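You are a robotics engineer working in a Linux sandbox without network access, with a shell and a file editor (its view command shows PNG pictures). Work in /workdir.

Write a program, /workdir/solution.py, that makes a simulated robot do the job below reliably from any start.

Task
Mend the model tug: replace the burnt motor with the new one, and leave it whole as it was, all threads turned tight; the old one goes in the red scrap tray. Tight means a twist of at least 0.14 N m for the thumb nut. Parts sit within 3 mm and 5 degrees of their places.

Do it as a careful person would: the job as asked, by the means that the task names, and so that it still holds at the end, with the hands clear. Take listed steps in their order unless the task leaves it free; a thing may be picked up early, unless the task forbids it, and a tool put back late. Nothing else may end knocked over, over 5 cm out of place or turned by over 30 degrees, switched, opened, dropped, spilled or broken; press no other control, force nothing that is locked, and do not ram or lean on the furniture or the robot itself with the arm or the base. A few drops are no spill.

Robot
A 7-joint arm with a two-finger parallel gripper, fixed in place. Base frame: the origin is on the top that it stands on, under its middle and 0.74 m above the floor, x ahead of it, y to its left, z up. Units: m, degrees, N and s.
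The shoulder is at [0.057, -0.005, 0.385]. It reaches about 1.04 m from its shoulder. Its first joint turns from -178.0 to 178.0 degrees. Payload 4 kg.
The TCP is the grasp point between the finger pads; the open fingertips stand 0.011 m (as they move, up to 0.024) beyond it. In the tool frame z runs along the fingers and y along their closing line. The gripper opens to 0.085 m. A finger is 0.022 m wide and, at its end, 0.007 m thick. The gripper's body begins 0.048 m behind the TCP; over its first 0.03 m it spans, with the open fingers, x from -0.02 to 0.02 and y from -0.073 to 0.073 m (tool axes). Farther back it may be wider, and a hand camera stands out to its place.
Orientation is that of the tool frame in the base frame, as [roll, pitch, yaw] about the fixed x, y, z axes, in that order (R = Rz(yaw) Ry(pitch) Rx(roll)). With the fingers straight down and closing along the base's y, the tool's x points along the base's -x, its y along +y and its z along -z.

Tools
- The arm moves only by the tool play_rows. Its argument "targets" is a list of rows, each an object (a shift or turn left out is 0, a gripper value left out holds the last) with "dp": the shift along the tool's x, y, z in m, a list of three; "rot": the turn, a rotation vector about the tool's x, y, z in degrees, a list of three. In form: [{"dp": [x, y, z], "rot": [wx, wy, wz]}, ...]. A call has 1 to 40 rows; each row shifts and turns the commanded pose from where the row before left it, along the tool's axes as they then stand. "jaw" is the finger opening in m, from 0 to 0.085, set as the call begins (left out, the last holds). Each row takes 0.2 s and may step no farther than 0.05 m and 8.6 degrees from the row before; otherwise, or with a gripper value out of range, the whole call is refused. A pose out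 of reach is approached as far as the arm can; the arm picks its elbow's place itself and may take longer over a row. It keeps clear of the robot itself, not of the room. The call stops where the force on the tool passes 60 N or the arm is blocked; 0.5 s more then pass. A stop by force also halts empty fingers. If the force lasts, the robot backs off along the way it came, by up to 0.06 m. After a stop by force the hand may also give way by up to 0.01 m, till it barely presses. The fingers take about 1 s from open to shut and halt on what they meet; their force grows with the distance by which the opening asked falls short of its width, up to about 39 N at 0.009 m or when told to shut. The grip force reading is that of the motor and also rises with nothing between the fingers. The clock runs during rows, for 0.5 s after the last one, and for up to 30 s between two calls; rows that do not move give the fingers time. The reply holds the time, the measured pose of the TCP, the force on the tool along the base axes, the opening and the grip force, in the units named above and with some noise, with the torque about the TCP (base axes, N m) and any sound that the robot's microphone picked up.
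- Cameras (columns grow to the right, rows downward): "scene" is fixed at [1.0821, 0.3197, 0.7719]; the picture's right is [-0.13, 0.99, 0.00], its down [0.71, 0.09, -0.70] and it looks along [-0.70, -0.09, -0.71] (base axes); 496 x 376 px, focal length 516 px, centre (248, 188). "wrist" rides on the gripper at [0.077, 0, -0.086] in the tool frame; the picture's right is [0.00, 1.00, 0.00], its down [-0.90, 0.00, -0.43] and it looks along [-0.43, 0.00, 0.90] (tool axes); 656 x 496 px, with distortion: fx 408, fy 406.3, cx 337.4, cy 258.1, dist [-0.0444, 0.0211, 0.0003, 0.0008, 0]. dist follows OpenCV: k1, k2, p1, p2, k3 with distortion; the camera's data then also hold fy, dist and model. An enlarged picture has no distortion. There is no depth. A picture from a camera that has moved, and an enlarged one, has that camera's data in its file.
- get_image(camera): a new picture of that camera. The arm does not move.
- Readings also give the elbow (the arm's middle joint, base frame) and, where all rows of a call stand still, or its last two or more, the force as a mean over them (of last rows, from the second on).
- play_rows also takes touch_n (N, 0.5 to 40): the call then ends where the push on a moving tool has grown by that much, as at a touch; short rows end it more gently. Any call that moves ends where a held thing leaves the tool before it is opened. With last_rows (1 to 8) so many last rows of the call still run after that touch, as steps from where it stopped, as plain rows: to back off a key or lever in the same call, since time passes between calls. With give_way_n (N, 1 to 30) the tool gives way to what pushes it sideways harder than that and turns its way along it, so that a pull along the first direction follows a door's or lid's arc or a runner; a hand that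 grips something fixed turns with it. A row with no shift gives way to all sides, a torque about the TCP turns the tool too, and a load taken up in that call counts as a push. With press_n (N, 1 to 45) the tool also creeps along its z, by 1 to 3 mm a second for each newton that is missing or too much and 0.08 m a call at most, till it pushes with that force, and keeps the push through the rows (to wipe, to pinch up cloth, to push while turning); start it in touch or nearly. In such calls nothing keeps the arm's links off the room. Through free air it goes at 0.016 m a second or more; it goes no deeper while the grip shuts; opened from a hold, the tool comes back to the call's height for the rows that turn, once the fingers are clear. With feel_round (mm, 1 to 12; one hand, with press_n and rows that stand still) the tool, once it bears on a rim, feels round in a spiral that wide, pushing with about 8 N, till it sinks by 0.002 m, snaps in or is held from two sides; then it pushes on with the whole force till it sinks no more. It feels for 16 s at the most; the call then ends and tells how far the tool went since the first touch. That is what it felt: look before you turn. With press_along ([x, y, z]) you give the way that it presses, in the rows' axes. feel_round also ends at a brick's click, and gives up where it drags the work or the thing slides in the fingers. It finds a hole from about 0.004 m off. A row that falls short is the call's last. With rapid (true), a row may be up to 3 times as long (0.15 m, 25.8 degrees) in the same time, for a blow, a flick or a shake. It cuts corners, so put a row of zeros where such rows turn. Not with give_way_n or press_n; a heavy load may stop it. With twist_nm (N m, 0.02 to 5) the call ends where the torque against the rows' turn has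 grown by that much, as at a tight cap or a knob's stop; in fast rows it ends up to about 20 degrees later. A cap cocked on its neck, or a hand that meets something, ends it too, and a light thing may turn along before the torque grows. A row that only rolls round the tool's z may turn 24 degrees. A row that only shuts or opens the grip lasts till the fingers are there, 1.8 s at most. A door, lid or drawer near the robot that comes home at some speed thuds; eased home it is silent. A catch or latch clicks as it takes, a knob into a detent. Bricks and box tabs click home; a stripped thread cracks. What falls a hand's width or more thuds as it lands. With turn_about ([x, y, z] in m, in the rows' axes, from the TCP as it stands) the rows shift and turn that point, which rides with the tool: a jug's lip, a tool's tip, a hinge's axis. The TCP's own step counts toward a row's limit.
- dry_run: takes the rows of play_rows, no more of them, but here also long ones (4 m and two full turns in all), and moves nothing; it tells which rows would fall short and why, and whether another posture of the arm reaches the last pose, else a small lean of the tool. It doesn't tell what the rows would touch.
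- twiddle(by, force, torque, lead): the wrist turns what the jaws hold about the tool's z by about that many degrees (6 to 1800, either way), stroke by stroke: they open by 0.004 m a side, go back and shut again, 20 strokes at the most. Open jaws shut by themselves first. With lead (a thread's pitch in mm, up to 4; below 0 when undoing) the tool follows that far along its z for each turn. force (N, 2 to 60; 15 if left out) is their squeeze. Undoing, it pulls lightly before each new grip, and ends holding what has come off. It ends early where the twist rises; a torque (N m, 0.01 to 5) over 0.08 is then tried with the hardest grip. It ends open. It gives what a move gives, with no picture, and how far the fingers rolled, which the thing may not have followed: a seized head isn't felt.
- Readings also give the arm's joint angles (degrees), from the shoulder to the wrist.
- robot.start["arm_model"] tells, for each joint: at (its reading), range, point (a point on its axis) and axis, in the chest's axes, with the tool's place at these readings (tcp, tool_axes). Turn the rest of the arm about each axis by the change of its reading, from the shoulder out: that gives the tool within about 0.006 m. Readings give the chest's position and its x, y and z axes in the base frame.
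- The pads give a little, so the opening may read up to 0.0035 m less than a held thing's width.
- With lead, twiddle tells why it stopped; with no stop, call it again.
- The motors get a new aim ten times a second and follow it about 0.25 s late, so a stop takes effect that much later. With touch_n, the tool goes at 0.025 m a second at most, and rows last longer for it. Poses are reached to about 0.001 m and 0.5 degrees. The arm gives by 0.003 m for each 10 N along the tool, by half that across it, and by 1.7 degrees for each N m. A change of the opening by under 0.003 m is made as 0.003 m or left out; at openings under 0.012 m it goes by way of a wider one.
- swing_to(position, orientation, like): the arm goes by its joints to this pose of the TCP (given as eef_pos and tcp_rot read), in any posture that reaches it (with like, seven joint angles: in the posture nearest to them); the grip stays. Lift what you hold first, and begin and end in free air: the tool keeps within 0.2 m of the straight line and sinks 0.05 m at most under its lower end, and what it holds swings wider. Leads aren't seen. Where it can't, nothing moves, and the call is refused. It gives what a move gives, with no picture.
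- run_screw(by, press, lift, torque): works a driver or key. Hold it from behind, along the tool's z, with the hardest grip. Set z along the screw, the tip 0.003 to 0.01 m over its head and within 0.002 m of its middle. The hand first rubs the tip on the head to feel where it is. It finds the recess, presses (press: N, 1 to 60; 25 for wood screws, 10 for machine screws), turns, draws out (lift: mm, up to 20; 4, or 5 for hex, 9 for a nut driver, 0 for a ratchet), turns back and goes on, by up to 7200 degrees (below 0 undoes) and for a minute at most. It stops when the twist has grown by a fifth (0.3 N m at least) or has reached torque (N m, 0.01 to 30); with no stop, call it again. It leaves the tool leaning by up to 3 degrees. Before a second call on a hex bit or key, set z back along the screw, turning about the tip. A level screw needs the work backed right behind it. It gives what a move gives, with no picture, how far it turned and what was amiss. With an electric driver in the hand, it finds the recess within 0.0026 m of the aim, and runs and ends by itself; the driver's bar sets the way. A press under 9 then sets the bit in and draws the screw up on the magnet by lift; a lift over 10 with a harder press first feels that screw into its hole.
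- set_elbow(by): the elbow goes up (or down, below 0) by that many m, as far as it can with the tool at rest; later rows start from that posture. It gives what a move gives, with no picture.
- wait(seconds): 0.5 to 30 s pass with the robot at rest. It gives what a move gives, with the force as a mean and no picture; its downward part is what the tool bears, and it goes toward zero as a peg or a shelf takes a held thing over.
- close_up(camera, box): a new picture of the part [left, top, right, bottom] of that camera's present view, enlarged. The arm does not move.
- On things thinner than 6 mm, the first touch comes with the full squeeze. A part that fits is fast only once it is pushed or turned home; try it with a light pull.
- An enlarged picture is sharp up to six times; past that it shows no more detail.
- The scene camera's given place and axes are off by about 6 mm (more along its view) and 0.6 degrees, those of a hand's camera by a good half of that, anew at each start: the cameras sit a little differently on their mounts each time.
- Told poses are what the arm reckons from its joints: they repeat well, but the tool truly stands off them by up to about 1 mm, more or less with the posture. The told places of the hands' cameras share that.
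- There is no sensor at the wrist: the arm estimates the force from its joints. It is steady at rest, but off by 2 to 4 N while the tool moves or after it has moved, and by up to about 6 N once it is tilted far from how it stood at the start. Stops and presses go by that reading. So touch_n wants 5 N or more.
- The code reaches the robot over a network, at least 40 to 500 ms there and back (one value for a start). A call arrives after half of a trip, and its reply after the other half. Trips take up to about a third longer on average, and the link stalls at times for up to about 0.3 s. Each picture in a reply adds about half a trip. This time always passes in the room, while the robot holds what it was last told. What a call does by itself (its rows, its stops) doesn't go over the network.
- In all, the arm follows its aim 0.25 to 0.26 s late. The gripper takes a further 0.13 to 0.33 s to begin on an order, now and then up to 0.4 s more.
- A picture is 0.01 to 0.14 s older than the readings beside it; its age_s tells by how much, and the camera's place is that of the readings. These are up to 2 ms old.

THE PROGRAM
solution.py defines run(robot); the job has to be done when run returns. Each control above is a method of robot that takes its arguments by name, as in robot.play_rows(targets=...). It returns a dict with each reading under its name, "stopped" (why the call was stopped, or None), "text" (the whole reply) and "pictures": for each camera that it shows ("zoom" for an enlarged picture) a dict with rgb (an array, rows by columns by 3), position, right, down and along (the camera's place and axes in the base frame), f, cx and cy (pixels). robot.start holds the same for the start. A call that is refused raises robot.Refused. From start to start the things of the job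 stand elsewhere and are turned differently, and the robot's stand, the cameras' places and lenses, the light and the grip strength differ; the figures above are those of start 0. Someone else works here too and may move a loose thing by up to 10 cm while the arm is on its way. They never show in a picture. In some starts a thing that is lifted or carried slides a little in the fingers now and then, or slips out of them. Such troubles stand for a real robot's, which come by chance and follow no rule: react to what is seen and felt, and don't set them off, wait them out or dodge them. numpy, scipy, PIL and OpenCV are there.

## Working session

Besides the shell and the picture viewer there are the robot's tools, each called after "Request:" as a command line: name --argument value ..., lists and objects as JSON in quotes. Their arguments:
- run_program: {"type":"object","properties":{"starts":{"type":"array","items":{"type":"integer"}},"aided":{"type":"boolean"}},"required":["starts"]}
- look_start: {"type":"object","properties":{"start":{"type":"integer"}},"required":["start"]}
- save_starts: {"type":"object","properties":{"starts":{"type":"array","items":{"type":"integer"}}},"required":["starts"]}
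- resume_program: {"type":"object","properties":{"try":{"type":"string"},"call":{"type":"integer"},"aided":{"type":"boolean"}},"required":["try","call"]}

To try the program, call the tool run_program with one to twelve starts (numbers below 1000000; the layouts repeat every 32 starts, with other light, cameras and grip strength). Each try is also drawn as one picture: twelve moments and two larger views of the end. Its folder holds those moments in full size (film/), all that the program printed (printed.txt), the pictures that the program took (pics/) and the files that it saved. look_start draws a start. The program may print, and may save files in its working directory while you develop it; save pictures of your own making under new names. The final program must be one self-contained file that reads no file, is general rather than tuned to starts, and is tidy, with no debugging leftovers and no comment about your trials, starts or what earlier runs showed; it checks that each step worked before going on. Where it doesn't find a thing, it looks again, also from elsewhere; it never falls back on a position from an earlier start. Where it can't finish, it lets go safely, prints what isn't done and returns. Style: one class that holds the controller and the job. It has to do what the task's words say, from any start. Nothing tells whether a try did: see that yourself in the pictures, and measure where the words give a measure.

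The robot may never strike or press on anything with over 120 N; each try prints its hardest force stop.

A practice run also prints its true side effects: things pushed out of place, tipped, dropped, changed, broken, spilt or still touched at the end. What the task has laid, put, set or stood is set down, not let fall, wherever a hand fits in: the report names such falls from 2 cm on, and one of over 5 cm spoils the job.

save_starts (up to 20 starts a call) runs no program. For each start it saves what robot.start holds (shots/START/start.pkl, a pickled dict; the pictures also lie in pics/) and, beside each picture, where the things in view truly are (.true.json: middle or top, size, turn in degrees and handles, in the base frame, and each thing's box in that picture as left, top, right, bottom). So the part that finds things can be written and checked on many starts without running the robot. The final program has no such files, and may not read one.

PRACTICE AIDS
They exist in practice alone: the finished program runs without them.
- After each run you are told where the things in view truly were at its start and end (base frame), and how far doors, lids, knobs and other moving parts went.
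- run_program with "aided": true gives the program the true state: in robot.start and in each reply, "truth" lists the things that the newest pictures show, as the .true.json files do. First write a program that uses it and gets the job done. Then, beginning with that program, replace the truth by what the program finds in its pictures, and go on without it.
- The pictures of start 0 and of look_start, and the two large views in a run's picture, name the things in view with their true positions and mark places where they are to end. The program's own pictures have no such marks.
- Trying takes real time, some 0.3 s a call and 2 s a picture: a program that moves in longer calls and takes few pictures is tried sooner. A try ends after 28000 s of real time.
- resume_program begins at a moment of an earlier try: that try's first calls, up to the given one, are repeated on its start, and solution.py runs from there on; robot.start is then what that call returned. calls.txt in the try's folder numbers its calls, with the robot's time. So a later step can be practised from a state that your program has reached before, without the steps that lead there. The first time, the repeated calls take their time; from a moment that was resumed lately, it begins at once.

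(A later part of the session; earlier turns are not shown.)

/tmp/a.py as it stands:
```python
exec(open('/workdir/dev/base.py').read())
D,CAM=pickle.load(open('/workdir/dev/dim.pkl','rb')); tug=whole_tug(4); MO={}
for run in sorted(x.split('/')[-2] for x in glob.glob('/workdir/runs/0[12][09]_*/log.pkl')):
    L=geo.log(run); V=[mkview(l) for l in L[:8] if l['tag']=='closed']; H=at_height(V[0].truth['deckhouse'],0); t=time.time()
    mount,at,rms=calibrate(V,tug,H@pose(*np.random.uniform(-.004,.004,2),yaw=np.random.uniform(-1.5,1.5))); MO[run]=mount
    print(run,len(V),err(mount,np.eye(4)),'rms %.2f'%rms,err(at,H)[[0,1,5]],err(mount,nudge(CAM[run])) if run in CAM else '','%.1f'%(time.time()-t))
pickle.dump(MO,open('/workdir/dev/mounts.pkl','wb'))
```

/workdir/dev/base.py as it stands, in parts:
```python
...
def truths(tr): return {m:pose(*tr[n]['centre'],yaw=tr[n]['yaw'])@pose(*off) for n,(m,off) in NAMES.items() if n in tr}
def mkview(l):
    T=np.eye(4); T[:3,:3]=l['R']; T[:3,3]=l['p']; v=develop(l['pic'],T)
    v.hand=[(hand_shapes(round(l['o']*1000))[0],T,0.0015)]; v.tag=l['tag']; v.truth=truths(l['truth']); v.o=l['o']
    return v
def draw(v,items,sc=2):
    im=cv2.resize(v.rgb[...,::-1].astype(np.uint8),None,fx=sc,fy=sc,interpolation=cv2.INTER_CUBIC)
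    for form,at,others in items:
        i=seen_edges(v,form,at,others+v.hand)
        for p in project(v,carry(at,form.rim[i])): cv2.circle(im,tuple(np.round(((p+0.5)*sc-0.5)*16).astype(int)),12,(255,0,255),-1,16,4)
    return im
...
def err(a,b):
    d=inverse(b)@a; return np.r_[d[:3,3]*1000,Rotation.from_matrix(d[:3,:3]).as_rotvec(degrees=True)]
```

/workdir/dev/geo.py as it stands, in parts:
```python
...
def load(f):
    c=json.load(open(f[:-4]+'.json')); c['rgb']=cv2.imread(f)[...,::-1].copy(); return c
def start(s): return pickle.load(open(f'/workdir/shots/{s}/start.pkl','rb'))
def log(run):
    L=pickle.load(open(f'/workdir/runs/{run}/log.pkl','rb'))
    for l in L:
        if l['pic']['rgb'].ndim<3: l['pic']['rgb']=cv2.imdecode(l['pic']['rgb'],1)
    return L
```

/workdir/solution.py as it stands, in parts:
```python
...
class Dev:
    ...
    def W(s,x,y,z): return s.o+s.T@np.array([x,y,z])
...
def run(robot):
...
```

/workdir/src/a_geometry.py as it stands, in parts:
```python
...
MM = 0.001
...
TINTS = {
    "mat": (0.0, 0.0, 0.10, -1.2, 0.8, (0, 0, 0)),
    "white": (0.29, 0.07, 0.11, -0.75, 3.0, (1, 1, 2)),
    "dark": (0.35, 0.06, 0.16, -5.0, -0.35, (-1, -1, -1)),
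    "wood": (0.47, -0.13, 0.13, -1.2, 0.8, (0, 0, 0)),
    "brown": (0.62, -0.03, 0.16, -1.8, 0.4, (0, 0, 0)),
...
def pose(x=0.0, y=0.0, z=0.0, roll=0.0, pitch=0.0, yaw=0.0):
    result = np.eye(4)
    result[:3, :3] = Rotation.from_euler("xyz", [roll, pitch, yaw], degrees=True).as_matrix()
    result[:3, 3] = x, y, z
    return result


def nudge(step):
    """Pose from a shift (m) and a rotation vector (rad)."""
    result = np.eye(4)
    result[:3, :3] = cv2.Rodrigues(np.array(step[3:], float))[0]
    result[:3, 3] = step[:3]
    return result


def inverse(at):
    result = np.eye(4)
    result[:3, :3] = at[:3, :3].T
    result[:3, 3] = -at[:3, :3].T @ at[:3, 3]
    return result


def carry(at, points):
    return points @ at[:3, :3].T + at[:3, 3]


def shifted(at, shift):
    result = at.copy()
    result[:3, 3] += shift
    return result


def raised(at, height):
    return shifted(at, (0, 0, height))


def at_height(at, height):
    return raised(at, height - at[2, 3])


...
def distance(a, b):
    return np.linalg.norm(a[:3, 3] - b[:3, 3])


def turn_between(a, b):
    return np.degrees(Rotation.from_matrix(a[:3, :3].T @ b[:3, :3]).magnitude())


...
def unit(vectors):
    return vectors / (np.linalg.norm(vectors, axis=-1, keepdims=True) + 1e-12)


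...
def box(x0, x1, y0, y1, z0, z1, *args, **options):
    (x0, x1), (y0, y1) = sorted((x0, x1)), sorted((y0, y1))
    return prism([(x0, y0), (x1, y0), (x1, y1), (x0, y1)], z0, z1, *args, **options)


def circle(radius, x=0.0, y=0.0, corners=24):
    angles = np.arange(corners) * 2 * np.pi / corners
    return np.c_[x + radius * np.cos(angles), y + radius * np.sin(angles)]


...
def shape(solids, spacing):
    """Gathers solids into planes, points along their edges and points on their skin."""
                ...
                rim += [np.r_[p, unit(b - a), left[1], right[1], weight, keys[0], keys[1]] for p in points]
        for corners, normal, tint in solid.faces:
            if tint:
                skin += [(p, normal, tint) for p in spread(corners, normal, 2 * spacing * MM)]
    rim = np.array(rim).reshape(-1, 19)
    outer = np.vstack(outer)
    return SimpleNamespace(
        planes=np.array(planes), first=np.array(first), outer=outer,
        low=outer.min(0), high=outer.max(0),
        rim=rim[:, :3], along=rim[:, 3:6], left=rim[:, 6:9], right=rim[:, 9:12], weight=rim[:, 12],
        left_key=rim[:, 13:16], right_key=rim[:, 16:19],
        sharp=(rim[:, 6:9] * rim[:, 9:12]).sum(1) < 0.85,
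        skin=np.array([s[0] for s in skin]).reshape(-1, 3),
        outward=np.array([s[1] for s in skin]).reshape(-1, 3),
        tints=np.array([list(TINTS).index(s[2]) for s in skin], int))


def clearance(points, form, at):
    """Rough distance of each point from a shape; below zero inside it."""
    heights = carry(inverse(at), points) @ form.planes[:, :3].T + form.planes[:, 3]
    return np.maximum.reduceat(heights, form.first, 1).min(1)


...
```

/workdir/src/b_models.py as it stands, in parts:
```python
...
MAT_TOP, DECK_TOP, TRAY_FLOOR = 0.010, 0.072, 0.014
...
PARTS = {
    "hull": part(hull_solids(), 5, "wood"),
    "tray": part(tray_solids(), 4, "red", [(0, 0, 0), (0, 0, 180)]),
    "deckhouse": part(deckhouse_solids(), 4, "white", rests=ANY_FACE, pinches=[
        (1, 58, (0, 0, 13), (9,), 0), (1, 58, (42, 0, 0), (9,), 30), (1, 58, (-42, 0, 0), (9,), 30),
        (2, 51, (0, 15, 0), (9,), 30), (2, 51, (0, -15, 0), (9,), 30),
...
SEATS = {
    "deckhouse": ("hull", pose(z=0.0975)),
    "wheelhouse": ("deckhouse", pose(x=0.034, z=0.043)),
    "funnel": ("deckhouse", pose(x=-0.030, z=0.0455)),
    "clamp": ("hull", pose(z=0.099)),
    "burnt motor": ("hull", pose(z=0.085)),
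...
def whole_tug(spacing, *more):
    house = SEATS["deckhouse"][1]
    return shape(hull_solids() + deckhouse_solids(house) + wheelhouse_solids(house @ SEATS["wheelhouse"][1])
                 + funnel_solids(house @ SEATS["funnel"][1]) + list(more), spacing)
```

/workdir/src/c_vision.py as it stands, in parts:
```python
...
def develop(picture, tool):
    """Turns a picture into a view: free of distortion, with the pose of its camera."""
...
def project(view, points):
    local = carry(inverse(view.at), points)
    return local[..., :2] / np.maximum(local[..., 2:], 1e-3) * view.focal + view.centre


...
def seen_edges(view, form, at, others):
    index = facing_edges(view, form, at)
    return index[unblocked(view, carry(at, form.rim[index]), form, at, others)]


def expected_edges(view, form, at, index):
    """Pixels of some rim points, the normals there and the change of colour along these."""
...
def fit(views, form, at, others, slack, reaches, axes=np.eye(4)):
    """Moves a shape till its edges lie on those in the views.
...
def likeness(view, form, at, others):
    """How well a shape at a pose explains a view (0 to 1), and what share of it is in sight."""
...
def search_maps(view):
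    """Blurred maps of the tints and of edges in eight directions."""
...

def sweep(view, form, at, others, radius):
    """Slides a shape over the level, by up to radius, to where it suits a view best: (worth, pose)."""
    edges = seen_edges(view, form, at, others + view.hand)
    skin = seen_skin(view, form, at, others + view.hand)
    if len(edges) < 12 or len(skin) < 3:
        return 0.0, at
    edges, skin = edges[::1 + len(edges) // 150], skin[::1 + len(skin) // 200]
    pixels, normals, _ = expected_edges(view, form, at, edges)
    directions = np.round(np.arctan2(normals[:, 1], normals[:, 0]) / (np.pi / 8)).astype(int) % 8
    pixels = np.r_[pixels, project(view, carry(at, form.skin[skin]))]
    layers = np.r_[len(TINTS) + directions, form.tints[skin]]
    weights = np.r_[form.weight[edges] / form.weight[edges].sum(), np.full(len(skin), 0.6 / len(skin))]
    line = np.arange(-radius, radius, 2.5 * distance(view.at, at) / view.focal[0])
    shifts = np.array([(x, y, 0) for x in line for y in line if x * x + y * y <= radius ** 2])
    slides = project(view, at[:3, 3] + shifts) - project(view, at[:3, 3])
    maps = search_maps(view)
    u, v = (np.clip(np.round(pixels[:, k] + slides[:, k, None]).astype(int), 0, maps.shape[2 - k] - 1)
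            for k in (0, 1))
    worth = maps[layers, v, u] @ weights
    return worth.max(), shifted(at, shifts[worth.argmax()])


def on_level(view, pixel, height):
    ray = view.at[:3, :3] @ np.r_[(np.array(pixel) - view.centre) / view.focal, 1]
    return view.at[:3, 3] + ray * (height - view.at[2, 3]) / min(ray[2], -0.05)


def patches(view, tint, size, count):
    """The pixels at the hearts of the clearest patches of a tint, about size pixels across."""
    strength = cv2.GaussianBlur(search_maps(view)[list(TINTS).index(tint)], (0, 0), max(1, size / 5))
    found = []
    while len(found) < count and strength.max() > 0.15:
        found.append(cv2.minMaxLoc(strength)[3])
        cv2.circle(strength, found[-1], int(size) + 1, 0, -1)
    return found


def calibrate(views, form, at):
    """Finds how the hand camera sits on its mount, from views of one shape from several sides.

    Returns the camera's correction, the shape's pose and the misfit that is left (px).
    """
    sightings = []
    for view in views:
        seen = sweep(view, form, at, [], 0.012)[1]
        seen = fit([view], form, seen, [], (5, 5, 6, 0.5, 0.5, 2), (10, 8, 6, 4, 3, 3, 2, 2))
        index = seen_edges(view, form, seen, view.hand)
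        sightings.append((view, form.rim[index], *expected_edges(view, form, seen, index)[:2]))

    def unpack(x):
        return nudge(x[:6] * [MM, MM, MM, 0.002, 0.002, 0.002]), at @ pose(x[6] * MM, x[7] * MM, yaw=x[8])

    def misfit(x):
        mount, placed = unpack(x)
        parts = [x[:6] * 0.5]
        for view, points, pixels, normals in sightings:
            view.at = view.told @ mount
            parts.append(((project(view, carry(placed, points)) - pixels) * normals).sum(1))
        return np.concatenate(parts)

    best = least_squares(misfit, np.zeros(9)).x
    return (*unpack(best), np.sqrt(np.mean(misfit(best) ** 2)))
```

```bash
cd /workdir; python3 - <<'E'
s=open('/workdir/src/c_vision.py').read()
old=s[s.index("def calibrate("):]
new='''def find_tug(view, form):
    """The whole tug in a view from afar: (likeness, pose)."""
    size = 0.03 * view.focal[0] / view.at[2, 3]
    guesses = []
    for pixel in patches(view, "wood", size, 4) + patches(view, "brass", size / 2, 2):
        x, y, _ = on_level(view, pixel, DECK_TOP)
        guesses += [sweep(view, form, pose(x, y, yaw=yaw), [], 0.12, 5) for yaw in range(0, 360, 12)]
    found = [(0.0, None)]
    for _, at in sorted(guesses, key=lambda guess: -guess[0])[:6]:
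        at = max((sweep(view, form, at @ pose(yaw=yaw), [], 0.015) for yaw in range(-8, 9, 2)),
                 key=lambda guess: guess[0])[1]
        at = fit([view], form, at, [], (8, 8, 4, 0, 0, 3), (5, 4, 3, 2))
        found.append((likeness(view, form, at, [])[0], at_height(at, 0)))
    return max(found, key=lambda guess: guess[0])


def calibrate(views, form, at):
    """Finds how the hand camera sits on its mount, from views of one shape from several sides.

    Returns the camera's correction, the shape's pose and the misfit that is left (px).
    """
    def unpack(x):
        return nudge(x[:6] * [MM, MM, MM, 0.002, 0.002, 0.002]), at @ pose(x[6] * MM, x[7] * MM, yaw=x[8])

    def misfit(x):
        mount, placed = unpack(x)
        parts = [x[:6] * 0.5]
        for view, points, pixels, normals in sightings:
            view.at = view.told @ mount
            parts.append(((project(view, carry(placed, points)) - pixels) * normals).sum(1))
        return np.concatenate(parts)

    best = np.zeros(9)
    for heights, radius in (((-7, -2.5, 2.5, 7), 0.014), ((-2, 0, 2), 0.005)):
        sightings = []
        for view in views:
            starts = [sweep(view, form, raised(unpack(best)[1], z * MM), [], radius)[1] for z in heights]
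            fits = [fit([view], form, start, [], (5, 5, 5, 0.5, 0.5, 2), (8, 6, 4, 3, 2, 2)) for start in starts]
            seen = max(fits, key=lambda seen: likeness(view, form, seen, [])[0])
            index = seen_edges(view, form, seen, view.hand)
            sightings.append((view, form.rim[index], *expected_edges(view, form, seen, index)[:2]))
        best = least_squares(misfit, best).x
        left = np.sqrt(np.mean(misfit(best) ** 2))
    return (*unpack(best), left)
'''
s=s.replace(old,new).replace("def sweep(view, form, at, others, radius):","def sweep(view, form, at, others, radius, stride=2.5):").replace("radius, 2.5 * distance","radius, stride * distance")
open('/workdir/src/c_vision.py','w').write(s)
E
sed -i "s/V=\[mkview(l) for l in L\[:8\] if l\['tag'\]=='closed'\]/V=[mkview(l) for l in L[:8] if l['tag'] in('closed','high')]/" /tmp/a.py; python3 /tmp/a.py | cut -c1-150
cat > dev/t_tug.py <<'E'
exec(open('/workdir/dev/base.py').read())
form=whole_tug(8,box(-200,200,-110,110,0,10,'mat',seen=False)); o=[]
for s in range(32):
    st=geo.start(s); tr=[]
    for f in glob.glob(f'/workdir/shots/{s}/**/*.true.json',recursive=True): tr+=json.load(open(f))['things']
    H=at_height(truths({t['name']:t for t in tr})['deckhouse'],0)
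    for cam in ('scene','wrist'):
        v=develop(st['pictures'][cam],None); t=time.time(); sc,at=find_tug(v,form)
        o.append('%d%s %.2f %s %.0fs'%(s,cam[0],sc,err(at,H)[[0,1,5]].round().astype(int) if at is not None else '',time.time()-t))
print(' | '.join(o))
E
python3 dev/t_tug.py
```

```text
019_start0 4 [-1.7   1.87  6.37 -0.23 -0.13  0.18] rms 0.53 [-1.38 -0.29  0.2 ] [ 0.41  0.47 -0.19  0.01 -0.05 -0.13] 3.3
019_start11 4 [ 0.62 -0.48  4.35 -0.06 -0.2  -0.11] rms 0.23 [ 0.07 -1.19 -0.3 ]  3.1
019_start12 4 [ 4.1  -1.8  -5.93 -0.37  0.04 -0.05] rms 0.18 [ 0.21 -0.69  0.46]  3.0
019_start16 4 [-2.84  2.68 -5.32  0.05 -0.35  0.04] rms 0.20 [ 0.39 -0.48 -0.31]  3.1
019_start2 4 [ 1.43  2.07 -7.24 -0.01 -0.12 -0.04] rms 0.19 [0.78 0.06 0.  ] [ 0.27 -0.53 -0.38 -0.04 -0.04  0.04] 3.4
019_start3 4 [ 1.76 -0.31  4.7   0.46  0.09 -0.08] rms 0.28 [-0.16 -0.61  0.19] [-0.16 -0.18 -0.22 -0.01  0.12 -0.18] 3.2
019_start4 4 [ 0.14  0.89 -7.07  0.25  0.16  0.12] rms 0.20 [-0.52  0.01 -0.32]  3.0
019_start5 4 [ 0.61  2.17 -0.39  0.1  -0.22 -0.07] rms 0.31 [-0.53  0.53 -0.25] [-0.46 -0.14 -0.15 -0.03 -0.01  0.19] 2.9
019_start6 4 [ 0.69  2.07  3.13 -0.32  0.02 -0.17] rms 0.23 [-0.2  -0.22 -0.02]  3.0
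019_start7 4 [ 0.87 -1.72 -5.74 -0.13 -0.12  0.03] rms 0.22 [0.61 0.17 0.02]  3.1
019_start8 4 [ 1.78 -1.72 -5.76 -0.18  0.24  0.1 ] rms 0.17 [ 0.39  0.43 -0.04]  2.9
019_start9 4 [-0.16  0.03 -7.74 -0.13  0.14  0.  ] rms 0.32 [ 0.01 -0.67 -0.02]  3.2
020_start33 4 [-3.34 -1.07  3.84  0.2   0.24  0.19] rms 0.19 [ 0.45 -0.61 -0.18] [ 0.06 -0.46 -0.23 -0.04  0.02  0.13] 3.1
020_start36 4 [-2.22 -2.38  1.2  -0.03  0.11  0.09] rms 0.15 [-0.9  -0.3   0.24]  3.1
020_start37 4 [ 1.17  2.92  7.01 -0.07 -0.02  0.16] rms 0.34 [-0.35 -0.68 -0.27]  3.1
020_start4 4 [ 0.05  1.03 -7.02  0.26  0.19  0.09] rms 0.19 [-0.58 -0.04 -0.28] [ 0.07 -0.32 -0.33 -0.17 -0.07  0.19] 3.4
020_start41 4 [ 0.47  2.76 -3.37  0.13 -0.06 -0.02] rms 0.31 [ 0.86 -0.13 -0.23]  3.3
020_start43 4 [ 1.91  2.31 -1.45  0.13 -0.43 -0.23] rms 0.22 [0.87 0.2  0.19]  3.2
020_start44 4 [ 2.7  -1.94  5.88 -0.27 -0.15 -0.18] rms 0.20 [ 0.45 -0.    0.06] [-0.33 -0.31 -0.35 -0.06  0.08 -0.08] 3.4
020_start48 4 [ 4.44 -0.34  1.19  0.18 -0.43 -0.2 ] rms 0.21 [-0.69 -0.78 -0.06] [ 0.25  0.01 -0.21 -0.03 -0.04  0.01] 3.3
020_start50 4 [-5.58 -3.41 -0.34 -0.09  0.04  0.21] rms 0.24 [ 0.09 -1.12  0.07]  3.4
020_start53 4 [ 0.48 -1.52  2.54 -0.25 -0.32 -0.08] rms 0.20 [0.25 0.3  0.01] [ 0.01 -0.14 -0.12 -0.04 -0.   -0.01] 3.1
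020_start58 4 [ 0.32  3.16  5.13 -0.04 -0.21  0.09] rms 0.40 [-0.14 -0.71  0.1 ]  3.0
020_start68 4 [-0.81 -1.43  2.93  0.   -0.41 -0.04] rms 0.25 [-0.73 -0.44  0.  ]  3.7
0s 0.76 [2 2 0] 6s | 0w 0.79 [-4  7  0] 2s | 1s 0.75 [0 0 0] 3s | 1w 0.49 [  -9  -49 -159] 2s | 2s 0.76 [ -7 -18  -1] 3s | 2w 0.61 [2 2 0] 4s | 3s 0.77 [1 1 0] 3s | 3w 0.79 [-3 -1  0] 3s | 4s 0.76 [-1  1  0] 3s | 4w 0.49 [ -57   -2 -180] 3s | 5s 0.74 [-13  -1   0] 3s | 5w 0.43 [ -63   -1 -176] 3s | 6s 0.75 [18  9  0] 3s | 6w 0.67 [-5  3  0] 3s | 7s 0.71 [ 5 -5  0] 3s | 7w 0.77 [ 3 -3  0] 3s | 8s 0.71 [-4 -1  0] 3s | 8w 0.75 [5 0 0] 3s | 9s 0.77 [-6  4  1] 4s | 9w 0.56 [-2 -3  0] 4s | 10s 0.76 [3 0 0] 3s | 10w 0.73 [ 0 -3  0] 3s | 11s 0.68 [-14  14   0] 3s | 11w 0.66 [-2  0 -1] 4s | 12s 0.73 [-10  19   1] 4s | 12w 0.77 [ 2 -6  0] 4s | 13s 0.74 [-4 -6 -1] 3s | 13w 0.70 [-3 -1  0] 5s | 14s 0.74 [ -4 -12   1] 4s | 14w 0.70 [0 4 0] 4s | 15s 0.77 [1 4 0] 3s | 15w 0.72 [ 1 -2  0] 3s | 16s 0.74 [-6 11  1] 3s | 16w 0.65 [0 4 0] 4s | 17s 0.73 [8 2 0] 4s | 17w 0.49 [ -33    0 -179] 3s | 18s 0.74 [12  7  0] 3s | 18w 0.29 [-295 -650    0] 3s | 19s 0.73 [-3  1  1] 4s | 19w 0.28 [-318 -577 -178] 3s | 20s 0.75 [-3  3 -1] 3s | 20w 0.73 [-1  0  0] 3s | 21s 0.74 [-3 -7  0] 3s | 21w 0.74 [ 5 -1  0] 3s | 22s 0.74 [-3 -7  0] 2s | 22w 0.73 [1 0 0] 2s | 23s 0.75 [-15  -5   0] 3s | 23w 0.77 [-3  0  0] 3s | 24s 0.75 [10 -6  0] 3s | 24w 0.62 [3 2 0] 3s | 25s 0.75 [-9 -8  0] 3s | 25w 0.71 [-7  4  0] 3s | 26s 0.72 [-8  5  0] 3s | 26w 0.73 [-3  6  0] 3s | 27s 0.75 [4 3 0] 3s | 27w 0.82 [-5 -3  0] 2s | 28s 0.74 [ 5 -7  0] 3s | 28w 0.27 [-250 -564 -179] 2s | 29s 0.74 [-2  7  1] 3s | 29w 0.70 [1 4 0] 3s | 30s 0.76 [-5  3  0] 3s | 30w 0.77 [2 3 0] 3s | 31s 0.77 [-4  4  0] 3s | 31w 0.33 [-369 -656  180] 2s
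```

```bash
cd /workdir
python3 - <<'E'
s=open('/workdir/src/a_geometry.py').read()
s=s.replace("low=outer.min(0), high=outer.max(0),","low=outer.min(0), high=outer.max(0), corners=[solid.corners for solid in solids],")
s+='''

def gap(form, at, other, other_at, limit):
    """Rough distance between two shapes, where it is less than limit."""
    for a, a_at, b, b_at in ((form, at, other, other_at), (other, other_at, form, at)):
        points = carry(inverse(b_at) @ a_at, a.outer)
        near = points[((points > b.low - limit) & (points < b.high + limit)).all(1)]
        if len(near):
            limit = min(limit, clearance(near, b, np.eye(4)).min())
            if limit <= 0:
                break
    return limit


def resting(form, at, level):
    """The pose moved up or down till the shape's lowest point is at a level."""
    return raised(at, level - carry(at, form.outer)[:, 2].min())
'''
open('/workdir/src/a_geometry.py','w').write(s)
s=open('/workdir/src/c_vision.py').read()
old=s[s.index("def patches("):s.index("def find_tug(")]
new='''def patches(view, tint, size, count, allowed=1.0):
    """The pixels at the hearts of the clearest patches of a tint, about size pixels across."""
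    layer = search_maps(view)[list(TINTS).index(tint)]
    strength = (cv2.GaussianBlur(layer * allowed, (0, 0), max(1, size / 5))
                - 0.6 * cv2.GaussianBlur(layer * allowed, (0, 0), min(size, 40)))
    found = []
    while len(found) < count and strength.max() > 0.04:
        found.append(cv2.minMaxLoc(strength)[3])
        cv2.circle(strength, found[-1], int(size) + 1, 0, -1)
    return found


def cover(view, shapes):
    """Mask of the pixels that some placed shapes take up."""
    mask = np.zeros(view.rgb.shape[:2], np.uint8)
    for form, at, _ in shapes:
        for corners in form.corners:
            pixels = np.clip(project(view, carry(at, corners)), -1e4, 1e4).astype(np.int32)
            cv2.fillConvexPoly(mask, cv2.convexHull(pixels), 1)
    return cv2.dilate(mask, np.ones((5, 5), np.uint8)) > 0


'''
open('/workdir/src/c_vision.py','w').write(s.replace(old,new))
E
cat > src/d_things.py <<'E'


# ---------------------------------------------------------------- finding things

ON_LEVEL = (5, 5, 0.1, 0.05, 0.05, 8)
ASKEW = (5, 5, 4, 8, 8, 8)
LEVELS = (MAT_TOP, 0.0, TRAY_FLOOR, DECK_TOP, 0.075, 0.095, 0.103, 0.109)


def blockers(world, name):
    return [(PARTS[other].form, at, 0.5 * MM) for other, at in world.items() if other != name]


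def pixels_for(view, at, *millimetres):
    """Reaches for an edge fit: so many millimetres at a thing's distance, in pixels."""
    scale = MM * view.focal[0] / distance(view.at, at)
    return [max(2, round(size * scale)) for size in millimetres]


@cache
def ways_to_lie(name):
    thing, ways = PARTS[name], []
    for rest, yaw in product(thing.rests, range(0, 360, 15)):
        way = pose(yaw=yaw) @ rest
        if all(abs(way @ twin - other).max() > 0.05 for other in ways for twin in thing.twins):
            ways.append(way)
    return ways


def laid_flat(name, at):
    """The nearest pose in which a thing lies on one of its faces, and the angle to it."""
    thing = PARTS[name]
    ups = [at[:3, :3] @ twin[:3, :3] @ rest[2, :3] for rest in thing.rests for twin in thing.twins]
    up = max(ups, key=lambda axis: axis[2])
    angle = np.arccos(min(1.0, up[2]))
    flat = nudge(np.r_[0, 0, 0, unit(np.cross(up, (0, 0, 1))) * angle]) @ at
    flat[:3, 3] = at[:3, 3]
    return flat, np.degrees(angle)


def borne(world, name, point, level, size):
    """Tells whether a thing could stand on this level at a point."""
    shapes = [(form, at) for form, at, _ in blockers(world, name)]
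    below, above = (np.array([[point[0], point[1], level + z]]) for z in (-0.5 * MM, 4 * MM))
    if level <= MAT_TOP:
        return all(clearance(above, *placed)[0] > 0 for placed in shapes)
    return any(clearance(below, *placed)[0] < size for placed in shapes)


def refit(views, name, at, world, slack, sizes=(2, 1.2, 0.7, 0.4), axes=np.eye(4)):
    """Fits a thing from a guess at its pose: (likeness, pose)."""
    form, others = PARTS[name].form, blockers(world, name)
    at = fit(views, form, at, others, slack, pixels_for(views[-1], at, *sizes), axes)
    marks = np.array([likeness(view, form, at, others) for view in views])
    return marks[:, 0] @ marks[:, 1] / max(marks[:, 1].sum(), 0.3), at


def settle(views, name, at, world):
    """Fits a thing flat on each level that may bear it, and askew; the best: (likeness, pose)."""
    form = PARTS[name].form
    score, free = refit(views, name, at, world, ASKEW, (3, 2, 1.5, 1, 0.7, 0.4))
    found = [(score - 0.05, free)]
    flat, angle = laid_flat(name, free)
    eye = views[-1].at[:3, 3]
    for level in LEVELS:
        drop = resting(form, flat, level)[2, 3] - flat[2, 3]
        if angle < 15 and abs(drop) < 8 * MM and borne(world, name, flat[:3, 3], level, 0.3 * max(form.high)):
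            ray = flat[:3, 3] - eye
            score, placed = refit(views, name, shifted(flat, ray * drop / ray[2]), world, ON_LEVEL)
            found.append((score - 0.03 * (level == 0), placed))
    return max(found, key=lambda guess: guess[0])


def seek(view, name, world, area):
    """Looks for a thing all over a view, lying any way on any level: (likeness, pose)."""
    thing, others = PARTS[name], blockers(world, name)
    span = np.sort(thing.form.high - thing.form.low)
    size = span[1] * view.focal[0] / view.at[2, 3]
    allowed = np.where(cover(view, [area]), 1.0, 0.4).astype(np.float32)
    alike = [other for other in others if list(TINTS).index(thing.cue) in other[0].tints]
    if thing.cue == "white" and span[2] > 0.1:
        alike = []
    allowed[cover(view, view.hand)] = 0
    allowed[cover(view, alike)] *= 0.5
    guesses = []
    for pixel, level in product(patches(view, thing.cue, size, 7, allowed), (MAT_TOP, DECK_TOP, 0.1)):
        if borne(world, name, on_level(view, pixel, level + span[0] / 2), level, span[1] / 2):
            for way in ways_to_lie(name):
                lying = resting(thing.form, way, level)
                start = shifted(way, on_level(view, pixel, lying[2, 3]))
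                guesses.append(sweep(view, thing.form, start, others, 0.5 * span[2] + 0.004,
                                     max(2.0, size / 20)))
    found, tried = [(0.0, None)], []
    for worth, at in sorted(guesses, key=lambda guess: -guess[0]):
        if len(tried) < 10 and worth > 0.4 and all(
                distance(at, other) > 0.008 or turn_between(at, other) > 20 for other in tried):
            tried.append(at)
            at = refit([view], name, at, world, (5, 5, 2, 0.1, 0.1, 10), (4, 3, 2))[1]
            found.append(settle([view], name, at, world))
    return max(found, key=lambda guess: guess[0])
E
cat > dev/t_seek.py <<'E'
exec(open('/workdir/dev/base.py').read())
MO=pickle.load(open('/workdir/dev/mounts.pkl','rb')); MAT=shape([box(-380,380,-210,150,0,10)],100)
def trial(run,sel,name,ims):
    L=geo.log(run); W={}; H=at_height(truths(L[0]['truth'])['deckhouse'],0); W['hull']=H
    for i,l in enumerate(L):
        W.update(truths(l['truth']))
        if 'dist' in l['pic'] and sel(i,l):
            v=mkview(l); v.at=v.told@MO[run]; tr=v.truth.get(name); w={k:a for k,a in W.items() if k!=name and not('nut' in k and 'nut' in name and tr is not None and distance(a,tr)<0.01)}
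            t=time.time(); sc,at=seek(v,name,w,(MAT,H,0))
            print(run[4:],i,l['tag'],'%.2f'%sc,None if at is None or tr is None else min((err(at@tw,tr) for tw in PARTS[name].twins),key=lambda e:abs(e[3:]).sum()).round(1),'%.1fs'%(time.time()-t),flush=True)
            if at is not None: ims.append(draw(v,[(PARTS[name].form,at,blockers(w,name))],1))
ims=[]
exec(sys.argv[1])
E
python3 dev/t_seek.py "
for run in list(MO)[:12]: trial(run,lambda i,l:l['tag'] in('high','aft'),'new motor',ims)
montage(ims[:12],4)"
```

```text
start0 0 high 0.74 [-0.8  0.1  1.8 90.  -1.5 -1.5] 1.7s
start0 13 aft 0.72 [ 1.   1.4 -0.1  0.  -0.   0.6] 2.2s
start11 0 high 0.61 [-0.1  0.1 -0.1 -0.   0.   0.1] 1.7s
start11 13 aft 0.61 [-0.   0.1 -0.1  0.   0.  -1.2] 2.1s
start12 0 high 0.74 [ 0.9 -2.4 -0.1 -0.   0.   0.5] 1.8s
start12 13 aft 0.79 [ 0.6 -2.  -0.1 -0.  -0.   0.5] 2.1s
start16 0 high 0.72 [-0.7  0.3 -0.1 -0.  -0.   1.2] 1.9s
start16 13 aft 0.69 [-0.3  0.8 -1.3 75.3 -0.9  0.1] 2.2s
start2 0 high 0.34 [-316.5   78.1   66.9   89.9    6.     6. ] 2.1s
start2 13 aft 0.72 [-1.5 -0.7 -0.1 -0.  -0.  -0.5] 2.2s
start3 0 high 0.73 [-0.1  0.7 -0.1 -0.  -0.   0.7] 1.8s
start3 13 aft 0.73 [-0.3  1.5 -0.1  0.   0.   0.7] 2.0s
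start4 0 high 0.63 [-1.3  1.4 -0.1  0.   0.   0.4] 1.8s
start4 13 aft 0.67 [-0.6  1.  -0.1 -0.   0.  -0.2] 2.1s
start5 0 high 0.77 [ 0.8 -0.2 -0.1 -0.   0.   1.1] 2.2s
start5 13 aft 0.79 [ 1.  -0.4 -0.1  0.  -0.  -0.7] 2.4s
start6 0 high 0.65 [-0.4  0.4 -0.1  0.  -0.  -0.3] 1.7s
start6 13 aft 0.70 [-0.3 -0.1 -0.1  0.  -0.  -0.3] 2.2s
start7 0 high 0.71 [ 0.5 -0.2 -0.1  0.  -0.   0.2] 1.9s
start7 13 aft 0.69 [ 0.3 -0.  -0.7  6.  -0.1 -0.4] 1.8s
start8 0 high 0.65 [-0.2  0.  -0.1  0.   0.  -0.1] 2.0s
start8 13 aft 0.71 [-0.4  0.  -0.1  0.   0.  -0.1] 2.2s
start9 0 high 0.69 [ 2.5  0.8  1.9 90.   0.6  0.6] 1.8s
start9 13 aft 0.69 [ 0.1 -1.2 -0.1  0.  -0.  -0.3] 2.1s
```

```bash
cd /workdir && ls && wc -l src/*
```

```text
dev
pics
runs
shots
solution.py
src
start0
tools
view
  219 src/a_geometry.py
  136 src/b_models.py
  274 src/c_vision.py
  100 src/d_things.py
  729 total
```

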